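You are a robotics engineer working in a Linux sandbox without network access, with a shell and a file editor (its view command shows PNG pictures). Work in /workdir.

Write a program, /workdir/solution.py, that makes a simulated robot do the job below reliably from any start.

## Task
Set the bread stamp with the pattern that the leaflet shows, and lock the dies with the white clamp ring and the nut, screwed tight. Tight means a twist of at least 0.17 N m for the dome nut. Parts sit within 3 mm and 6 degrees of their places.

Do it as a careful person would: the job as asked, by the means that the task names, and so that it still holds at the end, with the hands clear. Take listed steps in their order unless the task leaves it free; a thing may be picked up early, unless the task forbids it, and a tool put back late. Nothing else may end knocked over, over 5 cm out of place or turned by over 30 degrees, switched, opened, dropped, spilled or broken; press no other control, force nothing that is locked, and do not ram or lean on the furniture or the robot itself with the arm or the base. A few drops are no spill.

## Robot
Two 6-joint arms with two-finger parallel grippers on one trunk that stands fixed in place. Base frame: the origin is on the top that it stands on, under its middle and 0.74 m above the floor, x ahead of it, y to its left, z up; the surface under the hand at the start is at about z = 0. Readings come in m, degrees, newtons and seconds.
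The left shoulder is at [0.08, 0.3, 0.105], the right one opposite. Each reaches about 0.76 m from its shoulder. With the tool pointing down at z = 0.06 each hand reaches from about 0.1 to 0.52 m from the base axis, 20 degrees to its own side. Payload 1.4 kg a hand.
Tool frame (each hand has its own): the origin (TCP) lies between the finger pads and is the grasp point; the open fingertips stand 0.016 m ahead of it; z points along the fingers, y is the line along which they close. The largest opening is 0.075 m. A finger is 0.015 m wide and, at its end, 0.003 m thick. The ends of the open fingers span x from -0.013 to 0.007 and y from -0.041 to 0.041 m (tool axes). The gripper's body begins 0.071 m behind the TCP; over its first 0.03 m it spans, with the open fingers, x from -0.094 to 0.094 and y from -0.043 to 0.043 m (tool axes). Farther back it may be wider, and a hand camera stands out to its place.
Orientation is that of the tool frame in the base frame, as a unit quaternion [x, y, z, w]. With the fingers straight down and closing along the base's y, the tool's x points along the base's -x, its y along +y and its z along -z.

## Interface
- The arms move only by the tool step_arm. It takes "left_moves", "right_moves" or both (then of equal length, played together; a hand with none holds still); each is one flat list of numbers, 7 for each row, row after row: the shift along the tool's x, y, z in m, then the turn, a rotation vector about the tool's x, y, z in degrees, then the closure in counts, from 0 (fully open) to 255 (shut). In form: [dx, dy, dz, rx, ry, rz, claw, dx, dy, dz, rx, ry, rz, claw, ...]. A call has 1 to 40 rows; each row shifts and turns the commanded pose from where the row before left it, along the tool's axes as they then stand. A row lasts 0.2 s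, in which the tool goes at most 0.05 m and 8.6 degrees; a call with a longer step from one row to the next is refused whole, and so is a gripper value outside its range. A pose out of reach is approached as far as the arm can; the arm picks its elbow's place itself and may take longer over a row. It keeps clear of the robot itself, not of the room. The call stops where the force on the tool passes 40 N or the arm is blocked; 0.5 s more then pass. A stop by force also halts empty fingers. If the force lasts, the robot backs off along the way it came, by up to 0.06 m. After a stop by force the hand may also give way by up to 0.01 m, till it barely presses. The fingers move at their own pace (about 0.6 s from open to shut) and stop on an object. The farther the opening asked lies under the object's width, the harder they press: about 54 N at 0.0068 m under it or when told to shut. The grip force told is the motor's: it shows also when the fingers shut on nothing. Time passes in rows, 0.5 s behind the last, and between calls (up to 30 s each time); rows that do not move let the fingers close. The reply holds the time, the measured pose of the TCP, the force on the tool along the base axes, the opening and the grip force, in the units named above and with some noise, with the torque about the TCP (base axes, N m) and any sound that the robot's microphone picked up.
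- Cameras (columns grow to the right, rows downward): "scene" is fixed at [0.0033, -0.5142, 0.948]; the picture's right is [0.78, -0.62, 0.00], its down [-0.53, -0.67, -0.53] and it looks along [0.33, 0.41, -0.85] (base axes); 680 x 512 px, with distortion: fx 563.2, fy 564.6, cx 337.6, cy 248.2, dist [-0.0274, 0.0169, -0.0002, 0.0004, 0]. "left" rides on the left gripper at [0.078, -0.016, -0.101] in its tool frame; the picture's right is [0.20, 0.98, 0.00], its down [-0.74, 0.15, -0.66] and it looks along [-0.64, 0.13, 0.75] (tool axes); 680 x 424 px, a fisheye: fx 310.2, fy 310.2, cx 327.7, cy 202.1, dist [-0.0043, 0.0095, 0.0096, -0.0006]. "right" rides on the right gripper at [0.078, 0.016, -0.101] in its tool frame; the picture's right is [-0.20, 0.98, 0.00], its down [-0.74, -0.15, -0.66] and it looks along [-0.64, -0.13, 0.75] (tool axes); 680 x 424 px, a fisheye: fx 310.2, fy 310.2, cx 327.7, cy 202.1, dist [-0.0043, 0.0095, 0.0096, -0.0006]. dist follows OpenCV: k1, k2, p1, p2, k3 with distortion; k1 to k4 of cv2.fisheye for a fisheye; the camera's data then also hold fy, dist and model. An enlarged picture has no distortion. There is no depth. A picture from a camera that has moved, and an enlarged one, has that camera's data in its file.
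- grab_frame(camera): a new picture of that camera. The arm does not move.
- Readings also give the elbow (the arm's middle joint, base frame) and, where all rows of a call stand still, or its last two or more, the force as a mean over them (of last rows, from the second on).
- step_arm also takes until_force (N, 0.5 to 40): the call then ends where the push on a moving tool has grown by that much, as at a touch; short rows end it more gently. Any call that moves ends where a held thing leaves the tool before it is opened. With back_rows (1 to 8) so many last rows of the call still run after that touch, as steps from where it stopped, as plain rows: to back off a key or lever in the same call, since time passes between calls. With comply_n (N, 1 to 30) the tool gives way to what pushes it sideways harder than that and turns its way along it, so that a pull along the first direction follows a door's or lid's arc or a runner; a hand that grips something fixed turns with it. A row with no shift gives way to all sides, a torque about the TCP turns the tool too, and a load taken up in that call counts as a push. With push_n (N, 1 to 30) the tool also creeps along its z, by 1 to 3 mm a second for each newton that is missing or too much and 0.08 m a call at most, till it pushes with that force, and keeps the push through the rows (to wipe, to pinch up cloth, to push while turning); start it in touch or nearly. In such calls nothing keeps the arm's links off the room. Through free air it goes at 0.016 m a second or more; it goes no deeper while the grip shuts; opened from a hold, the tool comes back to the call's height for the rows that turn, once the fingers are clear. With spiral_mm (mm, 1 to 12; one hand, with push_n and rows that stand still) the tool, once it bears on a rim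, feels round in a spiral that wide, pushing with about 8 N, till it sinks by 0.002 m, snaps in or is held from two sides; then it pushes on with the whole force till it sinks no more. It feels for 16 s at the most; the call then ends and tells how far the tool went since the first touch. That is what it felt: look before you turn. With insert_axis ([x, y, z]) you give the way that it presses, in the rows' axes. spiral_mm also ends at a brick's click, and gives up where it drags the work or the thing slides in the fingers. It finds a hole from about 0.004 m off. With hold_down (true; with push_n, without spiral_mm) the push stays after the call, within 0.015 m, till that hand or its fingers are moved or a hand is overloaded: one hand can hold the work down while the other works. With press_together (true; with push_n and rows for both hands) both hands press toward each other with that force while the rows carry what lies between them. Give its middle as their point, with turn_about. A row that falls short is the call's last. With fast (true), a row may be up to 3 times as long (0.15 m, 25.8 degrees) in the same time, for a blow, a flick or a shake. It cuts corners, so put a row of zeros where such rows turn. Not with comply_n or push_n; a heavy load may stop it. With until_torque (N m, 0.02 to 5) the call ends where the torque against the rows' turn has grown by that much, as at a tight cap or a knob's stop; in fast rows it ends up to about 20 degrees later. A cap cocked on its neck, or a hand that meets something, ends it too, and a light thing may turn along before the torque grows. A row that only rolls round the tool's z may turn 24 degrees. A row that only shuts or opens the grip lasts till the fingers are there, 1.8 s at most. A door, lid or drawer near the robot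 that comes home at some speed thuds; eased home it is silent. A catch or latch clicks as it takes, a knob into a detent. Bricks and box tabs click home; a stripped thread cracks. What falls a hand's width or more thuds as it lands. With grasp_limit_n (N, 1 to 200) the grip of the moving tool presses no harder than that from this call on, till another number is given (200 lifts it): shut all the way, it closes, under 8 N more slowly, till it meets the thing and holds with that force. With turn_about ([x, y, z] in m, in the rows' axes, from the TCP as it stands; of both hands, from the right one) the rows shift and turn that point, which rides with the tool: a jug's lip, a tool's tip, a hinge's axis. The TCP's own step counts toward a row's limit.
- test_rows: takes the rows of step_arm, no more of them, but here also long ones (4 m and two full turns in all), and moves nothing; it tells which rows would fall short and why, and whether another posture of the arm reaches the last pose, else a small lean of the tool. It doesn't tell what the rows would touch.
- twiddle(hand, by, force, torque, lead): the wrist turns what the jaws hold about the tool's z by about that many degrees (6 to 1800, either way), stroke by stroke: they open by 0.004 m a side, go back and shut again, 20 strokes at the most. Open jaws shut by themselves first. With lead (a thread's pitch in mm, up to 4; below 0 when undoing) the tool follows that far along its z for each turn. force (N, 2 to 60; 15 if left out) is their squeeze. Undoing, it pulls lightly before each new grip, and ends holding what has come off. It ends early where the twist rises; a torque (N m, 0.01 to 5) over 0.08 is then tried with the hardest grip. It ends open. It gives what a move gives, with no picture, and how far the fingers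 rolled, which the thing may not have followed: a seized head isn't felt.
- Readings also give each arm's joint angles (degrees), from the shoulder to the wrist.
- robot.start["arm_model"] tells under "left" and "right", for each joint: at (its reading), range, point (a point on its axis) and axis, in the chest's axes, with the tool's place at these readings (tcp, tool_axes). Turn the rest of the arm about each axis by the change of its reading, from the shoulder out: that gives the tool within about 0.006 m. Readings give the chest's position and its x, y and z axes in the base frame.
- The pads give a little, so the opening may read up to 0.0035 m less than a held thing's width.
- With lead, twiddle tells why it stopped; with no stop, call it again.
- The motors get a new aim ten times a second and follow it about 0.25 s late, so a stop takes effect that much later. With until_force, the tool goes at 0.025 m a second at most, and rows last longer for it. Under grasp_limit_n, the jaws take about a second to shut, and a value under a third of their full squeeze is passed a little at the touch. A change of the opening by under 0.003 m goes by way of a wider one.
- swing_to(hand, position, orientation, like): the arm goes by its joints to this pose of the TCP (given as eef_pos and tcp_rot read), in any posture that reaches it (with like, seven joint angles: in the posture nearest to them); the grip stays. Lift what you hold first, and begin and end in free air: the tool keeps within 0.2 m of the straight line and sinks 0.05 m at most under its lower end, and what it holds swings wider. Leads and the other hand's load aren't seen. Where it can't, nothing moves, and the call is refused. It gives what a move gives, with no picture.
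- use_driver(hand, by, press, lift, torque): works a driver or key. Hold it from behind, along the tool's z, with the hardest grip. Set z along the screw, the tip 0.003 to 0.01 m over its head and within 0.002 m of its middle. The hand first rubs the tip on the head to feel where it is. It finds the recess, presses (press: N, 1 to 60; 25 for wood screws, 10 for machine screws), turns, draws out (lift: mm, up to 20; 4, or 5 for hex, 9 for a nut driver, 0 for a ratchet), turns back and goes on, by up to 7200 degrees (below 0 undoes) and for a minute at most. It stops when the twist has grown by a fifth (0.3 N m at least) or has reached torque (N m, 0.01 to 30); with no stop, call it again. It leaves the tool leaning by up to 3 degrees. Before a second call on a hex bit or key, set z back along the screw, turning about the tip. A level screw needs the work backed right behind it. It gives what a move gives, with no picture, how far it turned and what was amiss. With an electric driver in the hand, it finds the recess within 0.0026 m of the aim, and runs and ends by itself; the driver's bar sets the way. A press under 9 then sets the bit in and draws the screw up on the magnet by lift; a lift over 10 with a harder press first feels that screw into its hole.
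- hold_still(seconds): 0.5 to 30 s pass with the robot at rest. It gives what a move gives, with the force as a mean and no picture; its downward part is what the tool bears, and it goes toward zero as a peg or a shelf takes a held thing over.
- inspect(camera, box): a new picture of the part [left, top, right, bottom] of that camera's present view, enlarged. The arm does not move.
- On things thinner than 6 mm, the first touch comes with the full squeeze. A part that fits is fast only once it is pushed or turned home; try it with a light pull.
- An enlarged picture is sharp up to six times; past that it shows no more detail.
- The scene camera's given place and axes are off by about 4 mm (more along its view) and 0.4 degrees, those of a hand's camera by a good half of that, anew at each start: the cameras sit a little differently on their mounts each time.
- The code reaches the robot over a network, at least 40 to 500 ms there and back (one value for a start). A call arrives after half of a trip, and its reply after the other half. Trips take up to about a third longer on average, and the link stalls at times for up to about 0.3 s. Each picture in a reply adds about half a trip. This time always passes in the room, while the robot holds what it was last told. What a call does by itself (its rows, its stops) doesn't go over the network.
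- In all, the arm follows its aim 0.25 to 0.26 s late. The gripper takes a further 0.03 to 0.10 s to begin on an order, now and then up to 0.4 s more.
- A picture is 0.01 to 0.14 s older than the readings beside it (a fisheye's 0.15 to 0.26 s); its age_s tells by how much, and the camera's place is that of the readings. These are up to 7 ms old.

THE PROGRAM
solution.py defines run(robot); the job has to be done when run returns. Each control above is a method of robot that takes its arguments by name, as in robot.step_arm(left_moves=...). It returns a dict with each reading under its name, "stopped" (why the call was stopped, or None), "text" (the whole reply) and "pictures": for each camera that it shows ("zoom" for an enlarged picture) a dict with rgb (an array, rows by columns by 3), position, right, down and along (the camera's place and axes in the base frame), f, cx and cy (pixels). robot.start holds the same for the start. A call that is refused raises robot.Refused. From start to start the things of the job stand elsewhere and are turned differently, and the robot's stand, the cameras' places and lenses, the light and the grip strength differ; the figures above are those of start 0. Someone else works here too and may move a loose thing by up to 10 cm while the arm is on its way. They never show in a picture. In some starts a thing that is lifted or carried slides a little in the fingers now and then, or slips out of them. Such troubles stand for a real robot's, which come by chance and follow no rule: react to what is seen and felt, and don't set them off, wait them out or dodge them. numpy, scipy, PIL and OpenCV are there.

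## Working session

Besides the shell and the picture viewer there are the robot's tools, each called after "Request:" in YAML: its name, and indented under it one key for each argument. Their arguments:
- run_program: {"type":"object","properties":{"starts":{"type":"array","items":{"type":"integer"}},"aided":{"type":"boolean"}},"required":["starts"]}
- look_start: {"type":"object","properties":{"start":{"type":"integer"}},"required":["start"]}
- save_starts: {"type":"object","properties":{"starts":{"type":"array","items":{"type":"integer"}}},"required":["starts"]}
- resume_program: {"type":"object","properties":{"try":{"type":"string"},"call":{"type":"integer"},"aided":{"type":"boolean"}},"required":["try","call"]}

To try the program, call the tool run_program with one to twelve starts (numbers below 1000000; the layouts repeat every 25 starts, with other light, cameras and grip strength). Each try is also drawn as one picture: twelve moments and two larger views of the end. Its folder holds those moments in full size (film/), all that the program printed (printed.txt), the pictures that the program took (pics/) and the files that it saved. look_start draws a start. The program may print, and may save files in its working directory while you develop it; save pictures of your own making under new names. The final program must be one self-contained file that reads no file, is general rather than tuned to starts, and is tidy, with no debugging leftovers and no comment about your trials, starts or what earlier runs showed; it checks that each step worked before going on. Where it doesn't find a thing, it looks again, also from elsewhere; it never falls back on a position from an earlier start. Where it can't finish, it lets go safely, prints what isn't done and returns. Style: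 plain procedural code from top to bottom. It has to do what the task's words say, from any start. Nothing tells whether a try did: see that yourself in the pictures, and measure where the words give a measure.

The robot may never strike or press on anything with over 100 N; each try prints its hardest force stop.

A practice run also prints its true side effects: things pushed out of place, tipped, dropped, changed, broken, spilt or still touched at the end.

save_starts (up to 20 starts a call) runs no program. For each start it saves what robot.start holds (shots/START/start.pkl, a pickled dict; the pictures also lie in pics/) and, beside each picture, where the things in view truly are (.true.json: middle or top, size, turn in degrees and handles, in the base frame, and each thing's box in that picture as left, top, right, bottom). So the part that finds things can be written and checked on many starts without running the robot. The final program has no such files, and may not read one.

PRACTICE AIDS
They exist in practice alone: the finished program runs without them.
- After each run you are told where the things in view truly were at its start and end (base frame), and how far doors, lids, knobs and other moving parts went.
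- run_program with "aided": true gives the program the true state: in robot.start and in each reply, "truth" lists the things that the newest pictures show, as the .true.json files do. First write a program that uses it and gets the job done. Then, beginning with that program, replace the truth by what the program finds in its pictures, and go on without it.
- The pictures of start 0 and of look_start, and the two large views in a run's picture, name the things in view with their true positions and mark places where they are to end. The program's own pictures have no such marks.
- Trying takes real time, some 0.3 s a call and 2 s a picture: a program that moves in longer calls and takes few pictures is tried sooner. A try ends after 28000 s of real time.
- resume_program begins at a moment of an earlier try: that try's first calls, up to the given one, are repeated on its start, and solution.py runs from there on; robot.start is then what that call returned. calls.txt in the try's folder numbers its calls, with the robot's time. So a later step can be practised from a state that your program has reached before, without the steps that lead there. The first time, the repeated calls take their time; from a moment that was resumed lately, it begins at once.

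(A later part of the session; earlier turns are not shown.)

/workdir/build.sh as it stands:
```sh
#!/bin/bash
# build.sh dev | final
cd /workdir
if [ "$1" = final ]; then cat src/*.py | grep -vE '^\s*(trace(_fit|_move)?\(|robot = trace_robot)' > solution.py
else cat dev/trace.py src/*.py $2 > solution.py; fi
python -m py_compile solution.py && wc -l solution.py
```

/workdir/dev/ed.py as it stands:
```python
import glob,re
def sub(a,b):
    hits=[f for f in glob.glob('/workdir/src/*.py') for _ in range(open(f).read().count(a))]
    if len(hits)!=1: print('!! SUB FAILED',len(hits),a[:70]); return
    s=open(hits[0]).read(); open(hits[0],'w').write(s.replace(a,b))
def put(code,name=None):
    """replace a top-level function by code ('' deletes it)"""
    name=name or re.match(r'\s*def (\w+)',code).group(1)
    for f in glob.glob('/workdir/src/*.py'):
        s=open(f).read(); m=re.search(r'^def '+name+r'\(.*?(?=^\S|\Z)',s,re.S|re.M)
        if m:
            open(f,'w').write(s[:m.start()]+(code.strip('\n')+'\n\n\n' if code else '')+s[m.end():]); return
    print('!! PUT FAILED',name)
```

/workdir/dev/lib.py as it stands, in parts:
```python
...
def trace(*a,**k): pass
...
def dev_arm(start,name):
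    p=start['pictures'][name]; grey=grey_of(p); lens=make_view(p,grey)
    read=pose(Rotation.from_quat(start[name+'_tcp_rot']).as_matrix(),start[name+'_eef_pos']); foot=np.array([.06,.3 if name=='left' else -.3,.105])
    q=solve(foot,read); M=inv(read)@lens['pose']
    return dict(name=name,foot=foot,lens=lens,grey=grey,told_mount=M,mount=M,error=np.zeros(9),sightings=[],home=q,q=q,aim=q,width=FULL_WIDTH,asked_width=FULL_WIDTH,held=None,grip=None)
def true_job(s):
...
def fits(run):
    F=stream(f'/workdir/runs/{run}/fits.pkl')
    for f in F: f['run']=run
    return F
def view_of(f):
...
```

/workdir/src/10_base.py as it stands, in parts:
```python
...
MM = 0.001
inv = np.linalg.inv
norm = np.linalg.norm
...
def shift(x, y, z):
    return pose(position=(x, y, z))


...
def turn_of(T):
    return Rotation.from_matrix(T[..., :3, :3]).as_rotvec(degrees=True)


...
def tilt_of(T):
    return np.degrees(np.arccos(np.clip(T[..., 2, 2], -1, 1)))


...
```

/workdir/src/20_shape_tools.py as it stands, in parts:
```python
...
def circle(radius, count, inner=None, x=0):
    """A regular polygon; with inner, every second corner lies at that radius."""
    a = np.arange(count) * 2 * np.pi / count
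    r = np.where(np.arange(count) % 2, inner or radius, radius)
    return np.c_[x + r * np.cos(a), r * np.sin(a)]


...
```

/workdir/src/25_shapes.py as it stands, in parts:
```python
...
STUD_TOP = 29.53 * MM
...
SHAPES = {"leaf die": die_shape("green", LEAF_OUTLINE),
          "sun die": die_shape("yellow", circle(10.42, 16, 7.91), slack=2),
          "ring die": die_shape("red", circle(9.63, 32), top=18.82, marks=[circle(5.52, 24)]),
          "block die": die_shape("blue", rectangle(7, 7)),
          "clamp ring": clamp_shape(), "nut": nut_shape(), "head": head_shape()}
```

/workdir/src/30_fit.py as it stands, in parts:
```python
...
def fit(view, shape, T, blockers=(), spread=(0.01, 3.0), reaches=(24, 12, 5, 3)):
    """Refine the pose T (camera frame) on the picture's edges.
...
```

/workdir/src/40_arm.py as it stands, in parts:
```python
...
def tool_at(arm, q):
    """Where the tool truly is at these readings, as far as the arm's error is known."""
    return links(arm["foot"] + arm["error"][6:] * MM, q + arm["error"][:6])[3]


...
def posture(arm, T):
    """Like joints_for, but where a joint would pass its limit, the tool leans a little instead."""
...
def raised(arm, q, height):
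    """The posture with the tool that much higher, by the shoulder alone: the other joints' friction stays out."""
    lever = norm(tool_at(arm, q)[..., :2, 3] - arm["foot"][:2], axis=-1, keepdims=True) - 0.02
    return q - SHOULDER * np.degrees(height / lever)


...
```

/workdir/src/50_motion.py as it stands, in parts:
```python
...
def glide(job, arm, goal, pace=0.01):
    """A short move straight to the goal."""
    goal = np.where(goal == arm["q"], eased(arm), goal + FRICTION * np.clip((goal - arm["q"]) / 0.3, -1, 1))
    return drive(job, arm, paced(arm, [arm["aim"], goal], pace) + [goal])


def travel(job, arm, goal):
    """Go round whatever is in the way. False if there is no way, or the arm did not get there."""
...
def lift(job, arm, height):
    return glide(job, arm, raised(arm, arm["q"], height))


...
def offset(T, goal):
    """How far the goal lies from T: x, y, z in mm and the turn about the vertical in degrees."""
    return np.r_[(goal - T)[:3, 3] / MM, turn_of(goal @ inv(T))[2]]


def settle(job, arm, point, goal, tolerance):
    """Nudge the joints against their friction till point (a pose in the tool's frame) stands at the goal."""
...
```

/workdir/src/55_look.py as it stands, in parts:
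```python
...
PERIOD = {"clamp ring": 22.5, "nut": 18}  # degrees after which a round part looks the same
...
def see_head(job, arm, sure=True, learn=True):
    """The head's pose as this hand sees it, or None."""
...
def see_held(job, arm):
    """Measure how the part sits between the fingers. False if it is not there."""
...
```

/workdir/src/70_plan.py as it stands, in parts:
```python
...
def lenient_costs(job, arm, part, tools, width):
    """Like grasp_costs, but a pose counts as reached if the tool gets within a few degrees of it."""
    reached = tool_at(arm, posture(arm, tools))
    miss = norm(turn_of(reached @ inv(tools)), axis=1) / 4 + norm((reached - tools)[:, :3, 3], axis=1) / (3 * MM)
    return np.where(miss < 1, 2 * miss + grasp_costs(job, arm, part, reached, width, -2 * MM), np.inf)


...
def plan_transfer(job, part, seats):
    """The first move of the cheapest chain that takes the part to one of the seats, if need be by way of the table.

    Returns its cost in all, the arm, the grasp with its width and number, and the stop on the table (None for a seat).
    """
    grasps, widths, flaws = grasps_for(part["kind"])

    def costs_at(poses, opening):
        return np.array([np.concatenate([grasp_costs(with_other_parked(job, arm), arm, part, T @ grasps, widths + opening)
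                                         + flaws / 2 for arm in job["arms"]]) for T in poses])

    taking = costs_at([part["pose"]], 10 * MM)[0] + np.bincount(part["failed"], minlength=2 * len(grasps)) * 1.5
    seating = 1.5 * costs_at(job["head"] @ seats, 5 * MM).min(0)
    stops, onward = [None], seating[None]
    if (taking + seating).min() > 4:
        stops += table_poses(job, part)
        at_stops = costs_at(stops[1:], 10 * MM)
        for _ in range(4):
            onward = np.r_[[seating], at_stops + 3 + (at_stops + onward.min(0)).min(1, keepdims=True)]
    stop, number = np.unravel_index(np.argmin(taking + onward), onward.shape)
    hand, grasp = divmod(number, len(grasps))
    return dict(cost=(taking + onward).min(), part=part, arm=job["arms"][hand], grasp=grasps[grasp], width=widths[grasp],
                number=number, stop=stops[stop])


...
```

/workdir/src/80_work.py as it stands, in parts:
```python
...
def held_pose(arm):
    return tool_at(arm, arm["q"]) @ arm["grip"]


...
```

```bash
cd /workdir/dev && python - <<'E'
from ed import *
put('''def lower_onto(job, arm, head, seat):
    """Lower the held part to its seat. If it does not get there, raise it again and return False."""
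    height = (inv(head @ seat) @ held_pose(arm))[2, 3]
    glide(job, arm, raised(arm, arm["q"], -height - 1.5 * MM), 0.004)
    seen = see_head(job, arm, learn=False)
    left = inv((head if seen is None else seen) @ seat) @ held_pose(arm)
    trace("  down", left[:3, 3] / MM, turn_of(left), arm["force"], "tool", (arm["grip"] @ inv(left))[:3, :3] @ left[:3, 3] / MM)
    if left[2, 3] < (2.5 if arm["held"]["kind"] in PERIOD else 1.8) * MM:
        return True
    lift(job, arm, height - (inv(head @ seat) @ held_pose(arm))[2, 3])
    return False


def insert(job, arm, seats):
    """Line the held part up just over a seat and lower it. If that fails, it ends held clear of the head."""
    entry, hover = (STUD_TOP - 1 * MM, STUD_TOP + 4 * MM) if arm["held"]["kind"] in PERIOD else (6 * MM, 12.5 * MM)
    head, asides = job["head"], [(0, 0), (0, 0), *circle(1, 4) * MM]
    for attempt in range(20):
        costs = lenient_costs(job, arm, arm["held"], job["head"] @ seats @ inv(arm["grip"]), arm["width"] + 6 * MM)
        if np.isinf(costs.min()) or not asides:
            break
        q = posture(arm, head @ shift(*asides[0], entry - seats[0, 2, 3]) @ seats @ inv(arm["grip"]))
        best = np.argmin(costs + abs(q - arm["q"]).max(1) * (0.3 if attempt else 0.003))
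        over = raised(arm, q[best], hover - entry)
        goal = tool_at(arm, over) @ arm["grip"]
        off, lean = offset(held_pose(arm), goal), tilt_of(inv(goal) @ held_pose(arm))
        trace("  off", off, lean)
        if not attempt or norm(off[:2]) > 8 or max(lean, abs(off[3])) > 10:
            if not travel(job, arm, raised(arm, q[best], 0.042 - entry)):
                break
        elif abs(off[2]) > 8 or lean > 2.5:
            glide(job, arm, raised(arm, over, 1.5 * MM))
        elif settle(job, arm, arm["grip"], goal, 0.55 * MM) and norm(off[:2]) < 3:
            if lower_onto(job, arm, head, seats[best]):
                return arm["width"] > 4 * MM
            asides.pop(0)
        head = see_head(job, arm) if see_held(job, arm) else None
        if head is None:
            break
    lift(job, arm, 0.02)
    return False
''','insert')
sub('seating = 1.5 * costs_at','seating = 2 * costs_at')
sub('at_stops + 3 + (at_stops','at_stops + 4 + (at_stops')
E
python n1.py 2>&1 | tail -8
```

```text
             ~~~~~~^^^^^^^^^^^^^^^^^^^^^^^^^^
  File "/workdir/src/30_fit.py", line 68, in hidden
    for dome in (inv(dome) for part in shape for dome in part["domes"]):
                ^^^^^^^^^^^^^^^^^^^^^^^^^^^^^^^^^^^^^^^^^^^^^^^^^^^^^^^
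  File "/workdir/src/30_fit.py", line 68, in <genexpr>
    for dome in (inv(dome) for part in shape for dome in part["domes"]):
                                                         ~~~~^^^^^^^^^
KeyError: 'domes'
```

```bash
cd /workdir/dev && sed -i "s/    for f in F: f\['run'\]=run/    for f in F:\n        f['run']=run\n        for b in f['blockers']:\n            for p in b[0]: p.setdefault('domes',())/" lib.py && sed -i "s/told_mount=M/told_mounts=[M]/" lib.py && cat > n1.py <<'E'
from lib import *
for kind in('nut','clamp ring'):
    F=[f for f in fits('013_start102') if kind in f['tag'] and f['share']>.4]
    for f in F:
        T,s=fit(view_of(f),SHAPES[kind],f['T'],f['blockers'],(.003,3),(5,3))
        print(f['tag'][:4],'%.2f>%.2f'%(f['share'],s),'%.1f'%((norm(T[:3,3])-norm(f['T'][:3,3]))*1000),end=' | ')
    print()
E
python n1.py; cd ..; ./build.sh dev
```

```text
scan 0.86>0.86 0.1 | nut 0.81>0.83 0.3 | nut 0.78>0.82 0.1 | nut 0.77>0.84 0.1 | held 0.94>0.86 -0.3 | held 0.83>0.82 -0.1 | held 0.80>0.85 -0.6 | held 0.81>0.84 -0.3 | held 0.82>0.85 -0.6 | held 0.81>0.85 -0.5 | set  0.68>0.80 0.4 | set  0.60>0.82 0.2 | set  0.53>0.81 0.1 | set  0.62>0.81 0.2 | set  0.61>0.82 0.2 | set  0.56>0.82 0.1 | set  0.55>0.79 -0.0 | set  0.63>0.83 0.2 | set  0.61>0.82 0.2 | set  0.55>0.80 0.1 | set  0.63>0.82 0.2 | set  0.61>0.83 0.1 | set  0.53>0.80 -0.1 | set  0.62>0.82 0.3 | 
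scan 0.57>0.57 0.0 | scan 0.41>0.41 0.0 | scan 0.41>0.41 -0.0 | scan 0.89>0.91 -0.0 | clam 0.88>0.89 -0.0 | clam 0.81>0.83 -0.0 | clam 0.83>0.86 -0.0 | held 0.88>0.89 0.0 | held 0.86>0.88 -0.0 | scan 0.88>0.92 -0.0 | clam 0.91>0.93 -0.0 | clam 0.89>0.93 -0.0 | clam 0.87>0.91 -0.0 | held 0.93>0.95 -0.0 | held 0.91>0.93 -0.0 | held 0.91>0.93 0.0 | set  0.90>0.94 -0.0 | 
1663 solution.py
```

Request:
run_program:
  starts: [102,104,105,107,108,116]

```text
start 102: the program ran to its end; ended at 873 s after 672 calls; force stops 0; side effects: none; picture: runs/016_start102/film.png
truly, at the start (base frame, m): ring die middle [0.547, 0.08, 0.01], turned 155.0 degrees; leaf die middle [0.558, -0.131, 0.01], turned 108.0 degrees; sun die middle [0.319, -0.142, 0.01], turned 166.0 degrees; sun die middle [0.295, -0.044, 0.01], turned -121.0 degrees; leaf die middle [0.444, -0.485, 0.01], turned -32.0 degrees; ring die middle [0.432, -0.253, 0.01], turned 33.0 degrees; clamp ring middle [0.377, 0.258, 0.005], turned 102.0 degrees; dome nut middle [0.413, -0.395, 0.01], turned -38.0 degrees; block die middle [0.481, -0.342, 0.01], turned 110.0 degrees; stamp head middle [0.44, -0.12, 0.054], turned -90.0 degrees; block die middle [0.467, 0.014, 0.01], turned 160.0 degrees; stamp leaflet middle [0.705, -0.169, 0.133], turned -90.0 degrees
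truly, at the end (base frame, m): ring die middle [0.413, -0.136, 0.084], turned -150.0 degrees; leaf die middle [0.439, -0.152, 0.084], turned -90.0 degrees; sun die middle [0.413, -0.105, 0.084], turned 150.0 degrees; sun die middle [0.467, -0.136, 0.084], turned -30.0 degrees; leaf die middle [0.44, -0.089, 0.084], turned 90.0 degrees; ring die middle [0.467, -0.105, 0.084], turned 29.0 degrees; clamp ring middle [0.44, -0.121, 0.088], turned -3.0 degrees; dome nut middle [0.363, -0.301, 0.01], turned 67.0 degrees; stamp head middle [0.44, -0.12, 0.054], turned -90.0 degrees; block die middle [0.481, -0.342, 0.01], turned 110.0 degrees; block die middle [0.467, 0.014, 0.01], turned 160.0 degrees
Not done: not set: nut.

start 104: the program ran to its end; ended at 528 s after 373 calls; force stops 0; side effects: none; picture: runs/016_start104/film.png
truly, at the start (base frame, m): ring die middle [0.519, 0.177, 0.01], turned 36.0 degrees; leaf die middle [0.332, 0.204, 0.01], turned 175.0 degrees; sun die middle [0.168, -0.132, 0.01], turned -144.0 degrees; sun die middle [0.239, 0.004, 0.01], turned 0.0 degrees; leaf die middle [0.288, -0.289, 0.01], turned -19.0 degrees; ring die middle [0.458, -0.163, 0.01], turned -94.0 degrees; clamp ring middle [0.32, 0.118, 0.005], turned -38.0 degrees; dome nut middle [0.413, -0.5, 0.01], turned -4.0 degrees; block die middle [0.381, -0.342, 0.01], turned 110.0 degrees; stamp head middle [0.34, -0.12, 0.054], turned -90.0 degrees; stamp leaflet middle [0.629, -0.12, 0.133], turned -90.0 degrees; block die middle [0.367, 0.014, 0.01], turned 160.0 degrees
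truly, at the end (base frame, m): ring die middle [0.519, 0.177, 0.01], turned 36.0 degrees; leaf die middle [0.34, -0.089, 0.084], turned 90.0 degrees; sun die middle [0.312, -0.105, 0.084], turned 150.0 degrees; sun die middle [0.366, -0.136, 0.084], turned -30.0 degrees; leaf die middle [0.34, -0.151, 0.084], turned -90.0 degrees; ring die middle [0.42, -0.129, 0.01], turned -47.0 degrees; clamp ring middle [0.32, 0.118, 0.005], turned -38.0 degrees; dome nut middle [0.413, -0.5, 0.01], turned -4.0 degrees; block die middle [0.381, -0.342, 0.01], turned 110.0 degrees; stamp head middle [0.34, -0.12, 0.054], turned -90.0 degrees; block die middle [0.367, 0.014, 0.01], turned 160.0 degrees; stamp leaflet middle [0.629, -0.12, 0.133], turned -90.0 degrees
Not done: not set: ring die, ring die, clamp ring, nut.

start 105: the program ran to its end; ended at 692 s after 503 calls; force stops 0; side effects: none; picture: runs/016_start105/film.png
truly, at the start (base frame, m): ring die middle [0.368, 0.287, 0.01], turned 130.0 degrees; leaf die middle [0.446, 0.136, 0.01], turned 176.0 degrees; sun die middle [0.342, -0.165, 0.01], turned -151.0 degrees; sun die middle [0.222, -0.099, 0.01], turned 151.0 degrees; leaf die middle [0.457, -0.309, 0.01], turned 55.0 degrees; ring die middle [0.41, -0.14, 0.01], turned -112.0 degrees; clamp ring middle [0.312, -0.011, 0.005], turned 140.0 degrees; dome nut middle [0.762, -0.339, 0.01], turned 103.0 degrees; stamp head middle [0.467, -0.057, 0.054], turned -45.0 degrees; block die middle [0.391, 0.057, 0.01], turned -155.0 degrees; block die middle [0.652, -0.185, 0.01], turned 155.0 degrees; stamp leaflet middle [0.663, 0.129, 0.133], turned -46.0 degrees
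truly, at the end (base frame, m): ring die middle [0.459, -0.085, 0.084], turned -105.0 degrees; leaf die middle [0.445, -0.033, 0.084], turned 135.0 degrees; sun die middle [0.437, -0.064, 0.084], turned -165.0 degrees; sun die middle [0.496, -0.048, 0.084], turned 15.0 degrees; leaf die middle [0.488, -0.078, 0.084], turned -45.0 degrees; ring die middle [0.475, -0.026, 0.084], turned 75.0 degrees; clamp ring middle [0.466, -0.055, 0.088], turned -94.0 degrees; dome nut middle [0.467, -0.056, 0.108], turned 62.0 degrees; stamp head middle [0.467, -0.056, 0.054], turned -45.0 degrees; block die middle [0.391, 0.057, 0.01], turned -155.0 degrees; block die middle [0.652, -0.185, 0.01], turned 155.0 degrees; stamp leaflet middle [0.663, 0.129, 0.133], turned -46.0 degrees
Not done: the stamp is unfinished, because the robot refused a move (row 1 steps farther than a row can; nothing moved).

start 107: the program ran to its end; ended at 702 s after 504 calls; force stops 0; side effects: none; picture: runs/016_start107/film.png
truly, at the start (base frame, m): ring die middle [0.497, 0.149, 0.01], turned -89.0 degrees; leaf die middle [0.487, 0.077, 0.01], turned -108.0 degrees; sun die middle [0.424, -0.095, 0.01], turned 128.0 degrees; sun die middle [0.066, 0.104, 0.01], turned 84.0 degrees; leaf die middle [0.729, 0.088, 0.01], turned -9.0 degrees; ring die middle [0.4, 0.205, 0.01], turned 105.0 degrees; clamp ring middle [0.141, 0.146, 0.005], turned 59.0 degrees; dome nut middle [0.64, 0.032, 0.01], turned 162.0 degrees; stamp leaflet middle [0.37, 0.379, 0.133], turned 0.0 degrees; stamp head middle [0.37, 0.09, 0.054], turned 0.0 degrees; block die middle [0.236, 0.117, 0.01], turned -110.0 degrees; block die middle [0.592, 0.131, 0.01], turned -160.0 degrees
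truly, at the end (base frame, m): ring die middle [0.385, 0.062, 0.084], turned -63.0 degrees; leaf die middle [0.402, 0.089, 0.084], turned -3.0 degrees; sun die middle [0.353, 0.063, 0.084], turned -122.0 degrees; sun die middle [0.387, 0.117, 0.084], turned 57.0 degrees; leaf die middle [0.338, 0.091, 0.084], turned 178.0 degrees; ring die middle [0.355, 0.118, 0.084], turned 117.0 degrees; clamp ring middle [0.369, 0.09, 0.088], turned 93.0 degrees; dome nut middle [0.37, 0.09, 0.103], turned 107.0 degrees; stamp leaflet middle [0.37, 0.379, 0.133], turned 0.0 degrees; block die middle [0.236, 0.117, 0.01], turned -110.0 degrees; stamp head middle [0.37, 0.09, 0.054], turned -1.0 degrees; block die middle [0.592, 0.131, 0.01], turned -160.0 degrees
The dies are set and locked, and the nut is tight.

start 108: the program ran to its end; ended at 95 s after 66 calls; force stops 0; side effects: none; picture: runs/016_start108/film.png
truly, at the start (base frame, m): ring die middle [0.239, 0.109, 0.01], turned 2.0 degrees; leaf die middle [0.278, 0.185, 0.01], turned 165.0 degrees; sun die middle [0.347, -0.146, 0.01], turned -168.0 degrees; sun die middle [0.203, -0.015, 0.01], turned -129.0 degrees; leaf die middle [0.3, -0.061, 0.01], turned 27.0 degrees; ring die middle [0.564, -0.123, 0.01], turned -139.0 degrees; clamp ring middle [0.359, 0.158, 0.005], turned 139.0 degrees; dome nut middle [0.602, -0.331, 0.01], turned 10.0 degrees; stamp head middle [0.467, -0.057, 0.054], turned -45.0 degrees; block die middle [0.391, 0.057, 0.01], turned -155.0 degrees; stamp leaflet middle [0.657, 0.15, 0.133], turned -45.0 degrees; block die middle [0.652, -0.185, 0.01], turned 155.0 degrees
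truly, at the end (base frame, m): ring die middle [0.239, 0.109, 0.01], turned 2.0 degrees; leaf die middle [0.278, 0.185, 0.01], turned 165.0 degrees; sun die middle [0.347, -0.146, 0.01], turned -168.0 degrees; sun die middle [0.203, -0.015, 0.01], turned -129.0 degrees; leaf die middle [0.3, -0.061, 0.01], turned 27.0 degrees; ring die middle [0.564, -0.123, 0.01], turned -139.0 degrees; clamp ring middle [0.359, 0.158, 0.005], turned 139.0 degrees; dome nut middle [0.602, -0.331, 0.01], turned 10.0 degrees; block die middle [0.391, 0.057, 0.01], turned -155.0 degrees; stamp head middle [0.467, -0.057, 0.054], turned -45.0 degrees; stamp leaflet middle [0.657, 0.15, 0.133], turned -45.0 degrees
Not done: nothing is set: the leaflet could not be read.

start 116: the program ran to its end; ended at 892 s after 596 calls; force stops 0; side effects: none; picture: runs/016_start116/film.png
truly, at the start (base frame, m): ring die middle [0.457, 0.314, 0.01], turned 96.0 degrees; leaf die middle [0.535, 0.23, 0.01], turned 35.0 degrees; sun die middle [0.337, -0.166, 0.01], turned -43.0 degrees; sun die middle [0.56, -0.084, 0.01], turned 5.0 degrees; leaf die middle [0.394, -0.259, 0.01], turned 171.0 degrees; ring die middle [0.269, -0.032, 0.01], turned -111.0 degrees; clamp ring middle [0.445, 0.232, 0.005], turned 62.0 degrees; dome nut middle [0.28, -0.094, 0.01], turned -177.0 degrees; block die middle [0.481, -0.242, 0.01], turned 110.0 degrees; block die middle [0.467, 0.114, 0.01], turned 160.0 degrees; stamp head middle [0.44, -0.02, 0.054], turned -90.0 degrees; stamp leaflet middle [0.706, 0.0, 0.133], turned -89.0 degrees
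truly, at the end (base frame, m): ring die middle [0.412, -0.035, 0.084], turned -153.0 degrees; leaf die middle [0.441, 0.012, 0.084], turned 88.0 degrees; sun die middle [0.467, -0.037, 0.084], turned -32.0 degrees; sun die middle [0.413, -0.003, 0.084], turned 148.0 degrees; leaf die middle [0.439, -0.052, 0.084], turned -93.0 degrees; ring die middle [0.468, -0.005, 0.084], turned 28.0 degrees; clamp ring middle [0.44, -0.02, 0.088], turned 97.0 degrees; dome nut middle [0.44, -0.02, 0.103], turned -92.0 degrees; block die middle [0.481, -0.242, 0.01], turned 110.0 degrees; block die middle [0.467, 0.114, 0.01], turned 160.0 degrees; stamp head middle [0.44, -0.02, 0.054], turned -92.0 degrees
The dies are set and locked, and the nut is tight.
```

```bash
cd /workdir && cat > dev/l.sh <<'E'
#!/bin/bash
# l.sh run from to [exclude]
awk -F'[][ ]' -v a=$2 -v b=$3 '$2>=a && $2<=b' /workdir/runs/$1/out.txt | grep -vE "${4:-settle}" | sed -E 's/ +/ /g; s/\[ /[/g; s/ \]/]/g; s/\. / /g' | cut -c1-${W:-170}
E
chmod +x dev/l.sh; dev/l.sh 016_start108 0 100 'head|fingers'; echo; dev/l.sh 016_start104 225 400 'settle|scan' | head -60
```

```text
[1 0s] fit#1 leaflet 0.59 [605.7 230.9 -1.6] [1.1 0.8 -40.6]
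[2 0s] fit#2 page 0.59 [600.5 229.3 3.5] [1.2 -0.2 -44.5]
[2 0s] printed [None, 'sun die', None, 'sun die', None, None, None, 'leaf die', None]
[7 6s] fit#3 leaflet 0.56 [663.7 355.2 -0.9] [0 -0.3 89.8]
[8 6s] fit#4 page 0.34 [665.1 352.8 1.4] [0 0.2 90.]
[20 21s] error left [0.2 0 -0.1 -3.7 0.4 -1.8 -10.2 4 1.3] [5.7 2.9 -0.6]
[31 38s] MOVE right 4 None dq [0.2 0.5 -0.7 4.2 1.3 -1.] q [11.5 5 110.9 30.2 -32.8 65.9] F [1.2 0.4 -0.6] []
[34 39s] error right [0.2 0.5 0.1 -0.5 1.6 0.2 5.5 4.9 0.] [7.5 1.5 -3.3]
[39 47s] fit#16 page 0.61 [591 222.3 2.7] [0.2 -0.3 -45.1]
[39 47s] printed ['leaf die', 'sun die', None, 'sun die', None, None, None, 'leaf die', 'sun die']
[44 55s] fit#17 page 0.74 [592.5 221.2 4.3] [0.6 -0.4 -45.6]
[44 55s] printed ['leaf die', 'sun die', None, 'sun die', None, None, None, 'leaf die', 'sun die']
[49 63s] fit#18 page 0.63 [593.3 222.4 0.1] [1 -1.4 -45.5]
[49 63s] printed ['leaf die', 'sun die', None, 'sun die', None, None, None, 'leaf die', 'sun die']
[54 71s] fit#19 page 0.65 [592 217.7 3.2] [0.3 -0.1 -45.6]
[54 71s] printed ['leaf die', 'sun die', None, 'sun die', None, None, None, 'leaf die', 'sun die']
[59 81s] fit#20 page 0.6 [588.5 222.2 0.7] [-0.5 -0.9 -46.5]
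[59 81s] printed ['leaf die', 'sun die', None, 'sun die', None, None, None, 'leaf die', 'sun die']
[64 90s] fit#21 page 0.64 [589 216 1.6] [0.4 0.1 -45.7]
[64 90s] printed ['leaf die', 'sun die', None, 'sun die', None, None, None, 'leaf die', 'sun die']
[66 95s] END nothing is set: the leaflet could not be read

[228 274s] PLAN ring die 2 right 0.29 lean 5.0 [425.3 -132.3 0.] 
[232 286s] fit#85 ring die 0.03 [18.5 18.8 33.1 -45.2] 90.22
[233 289s] LOST ring die [425.3 -132.3 0.]
[239 293s] PLAN ring die 2 right 0.29 lean 5.0 [425.1 -132.6 0.] 
[243 304s] fit#88 ring die 0.03 [18.3 18.7 32.9 -45.1] 90.29
[244 308s] LOST ring die [425.1 -132.6 0.]
[250 312s] PLAN ring die 2 right 0.29 lean 5.0 [425.5 -132.6 0.] 
[254 323s] fit#91 ring die 0.03 [30.4 22.1 42.4 0.8] 179.41
[255 327s] LOST ring die [425.5 -132.6 0.]
[261 331s] PLAN ring die 2 right 0.29 lean 5.0 [425.1 -132.5 0.] 
[265 342s] fit#94 ring die 0.06 [18.9 18.9 33.4 -45.2] 90.09
[266 346s] LOST ring die [425.1 -132.5 0.]
[272 350s] PLAN ring die 2 right 0.29 lean 5.0 [425.3 -132.7 0.] 
[276 362s] fit#97 ring die 0.03 [19.2 18.8 33.9 -45.2] 90.13
[277 365s] LOST ring die [425.3 -132.7 0.]
[283 369s] PLAN ring die 2 right 0.29 lean 5.0 [425.6 -132.7 0.] 
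[287 380s] fit#100 ring die 0.03 [18.4 18.8 33 -45.2] 90.23
[288 384s] LOST ring die [425.6 -132.7 0.]
[294 388s] PLAN ring die 2 right 0.29 lean 5.0 [425.3 -132.6 0.] 
[298 400s] fit#103 ring die 0.03 [18.5 18.5 32.9 -45.2] 90.22
[299 403s] LOST ring die [425.3 -132.6 0.]
[305 408s] PLAN ring die 2 right 0.29 lean 5.0 [424.9 -132.3 0.] 
[309 419s] fit#106 ring die 0.03 [19.2 18.6 33.7 -45.2] 90.16
[310 422s] LOST ring die [424.9 -132.3 0.]
[316 427s] PLAN ring die 2 right 0.29 lean 5.0 [425 -132.7 0.] 
[320 438s] fit#109 ring die 0.03 [19.2 18.6 33.6 -45.2] 90.07
[321 441s] LOST ring die [425 -132.7 0.]
[327 445s] PLAN ring die 2 right 0.29 lean 5.0 [425.2 -132.4 0.] 
[331 456s] fit#112 ring die 0.04 [18.7 18.6 33.4 -45.1] 90.14
[332 460s] LOST ring die [425.2 -132.4 0.]
[338 464s] PLAN ring die 2 right 0.29 lean 5.0 [425.2 -132.5 0.] 
[342 475s] fit#115 ring die 0.03 [18.3 18.2 33 -45.2] 90.28
[343 479s] LOST ring die [425.2 -132.5 0.]
[349 483s] PLAN ring die 2 right 0.29 lean 5.0 [425.3 -132.8 0.] 
[353 494s] fit#118 ring die 0.03 [18.3 18.5 32.8 -45.1] 90.24
[354 498s] LOST ring die [425.3 -132.8 0.]
[360 502s] PLAN ring die 2 right 0.29 lean 5.0 [425 -132.3 0.] 
[364 513s] fit#121 ring die 0.04 [19.1 18.6 33.8 -45.2] 90.16
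[365 517s] LOST ring die [425 -132.3 0.]
[373 528s] END not set: ring die, ring die, clamp ring, nut
```

```bash
cd /workdir && n=$(grep -m1 "PLAN nut" runs/016_start102/out.txt | awk -F'[][ ]' '{print $2}'); dev/l.sh 016_start102 $n 700 'settle' | head -40; echo; dev/l.sh 016_start105 470 700
```

```text
[344 453s] fit#123 set clamp ring 0.95 [0.8 -0.2 1.4 6.9] 0.13
[344 453s] PLAN nut None right 0.62 lean 10.0 [412.7 -396.2 -0.] 
[348 461s] fit#124 nut 0.84 [1.9 -1.3 0.3 0.1] 0.76
[351 464s] fit#125 nut 0.83 [-1.3 0.7 -0.5 0.2] 0.64
[353 467s] at grasp [2.4 0.2 1.3 0.5]
[354 468s] closed 21.6 24.0
[357 472s] LOST nut [423.3 -398.5 0.]
[362 477s] fit#126 scan nut 0.73 [406.4 -438.8 -1.2] 3.75 0.69 0.93 168 168
[362 477s] PLAN nut None right 0.62 lean 10.0 [406.3 -438.3 0.] 
[366 484s] fit#127 nut 0.82 [1.7 0.1 0.5 -0.1] 1.06
[369 487s] fit#128 nut 0.76 [-0.8 0.5 -0.6 0.1] 0.88
[372 491s] at grasp [1.6 1.4 0.8 0.2]
[373 493s] closed 22.7 24.0
[375 494s] fit#129 held nut 0.77 [0.1 -2 -0.7] [0.3 -0.1 0.3]
[375 494s] off [26.7 322.1 77.8 41.3] 4.58
[378 499s] fit#130 held nut 0.65 [0.2 0.1 -0.4] [-0.1 -0.2 -0.1]
[379 499s] fit#131 head 0.91 [0.5 -0.7 0 0.] 0.28
[379 499s] off [-0.6 -2 -9.3 -0.7] 1.57
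[381 502s] fit#132 held nut 0.71 [-0 -0 -0.] [0.1 -0 0.2]
[382 502s] fit#133 head 0.9 [0.6 -1.4 0.2 -0.1] 0.27
[382 502s] off [-0.2 -1 0.2 -0.1] 0.08
[388 510s] fit#134 head 0.91 [-0.2 0.5 -1.1 0.2] 0.3
[388 510s] down [0.4 -2.1 5.1] [-0.9 0.1 -0.] [-4.5 -2.9 5.3] tool [-2.2 -1.8 -4.8]
[390 512s] fit#135 held nut 0.72 [0.1 0 -0.2] [-0.1 -0.1 0.]
[391 512s] fit#136 head 0.9 [0 0.1 1 0.1] 0.37
[391 512s] off [-0.2 1.9 3.5 0.] 0.98
[398 521s] fit#137 head 0.9 [-0.5 0.5 -1.2 0.3] 0.36
[398 521s] down [-2.3 0.5 5.2] [-0.2 0.5 0.1] [-4.3 -3.2 8.2] tool [1.4 -0.6 -5.5]
[400 523s] fit#138 held nut 0.7 [0 -0 -0.1] [0.1 -0.2 0.1]
[401 523s] fit#139 head 0.9 [0.1 -0.3 1 0.1] 0.41
[401 523s] off [2.3 0.4 1.7 0.1] 0.95
[408 532s] fit#140 head 0.9 [0 -0.9 -2 0.1] 0.4
[408 532s] down [-2.3 0.4 5.4] [-0.4 0.4 -0.1] [-4.6 -1.7 11.7] tool [1.4 -0.7 -5.6]
[410 534s] fit#141 held nut 0.69 [-0.2 0 0.4] [-0.2 0.3 0.]
[411 534s] fit#142 head 0.9 [0.6 -1 0.8 -0.] 0.38
[411 534s] off [2.7 1.3 3.3 0.1] 1.25
[414 538s] fit#143 held nut 0.73 [0.1 -0 -0.2] [0.2 -0.3 0.1]
[415 538s] fit#144 head 0.9 [0.7 -1.3 0.8 -0.] 0.34
[415 538s] off [-0.2 0.1 -0.2 0.2] 0.47
[417 542s] fit#145 head 0.9 [0.2 -0.9 -2.2 0.1] 0.41

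[470 647s] fit#154 held nut 0.78 [0.2 0.1 -0.3] [0 0.1 -0.1]
[471 647s] fit#155 head 0.79 [-0.1 -0.9 -0.6 0.2] 0.24
[471 647s] off [1.4 -0.3 -0 -0.2] 0.14
[478 655s] fit#156 head 0.81 [-0.3 -0.3 -0.9 0.1] 0.46
[478 655s] down [0 0.1 0.2] [0 0.2 0.3] [-3.9 -3.3 -0.9] tool [-0 0 -0.2]
[481 659s] fit#157 head 0.77 [-0.8 0.2 0.4 -0.2] 0.21
[482 659s] fit#158 set nut 0.79 [-0 0.4 -0.2 6.6] 0.17
[482 659s] STROKE right 17 15.0
[486 666s] fit#159 head 0.88 [-0.2 0.2 -0.2 -0.] 0.43
[487 666s] fit#160 set nut 0.76 [-0.2 0.2 -0.1 -0.3] 0.32
[489 669s] fit#161 head 0.92 [-0.2 -0.2 -0.1 -0.] 0.42
[490 669s] fit#162 set nut 0.77 [-0.2 0.1 0.1 6.1] 0.33
[493 679s] stroke 120.0 24.72 False 22.1 [-7.9 -6.3 -5.6] [18 -36 5.]
[497 685s] fit#163 head 0.91 [0.4 -0.7 0.3 0.3] 1.48
[498 685s] fit#164 set nut 0.78 [-0.1 0.2 -0.3 -2.9] 0.4
[502 691s] MOVE right 12 stopped in row 5 (right hand): the held thing left the tool; the commanded pose is now the measured one dq [25.7 54.4 -46.7 -1 -10.7 -45.] q [25.
[503 692s] travel failed False
[503 692s] END the stamp is unfinished, because the robot refused a move (row 1 steps farther than a row can; nothing moved)
```

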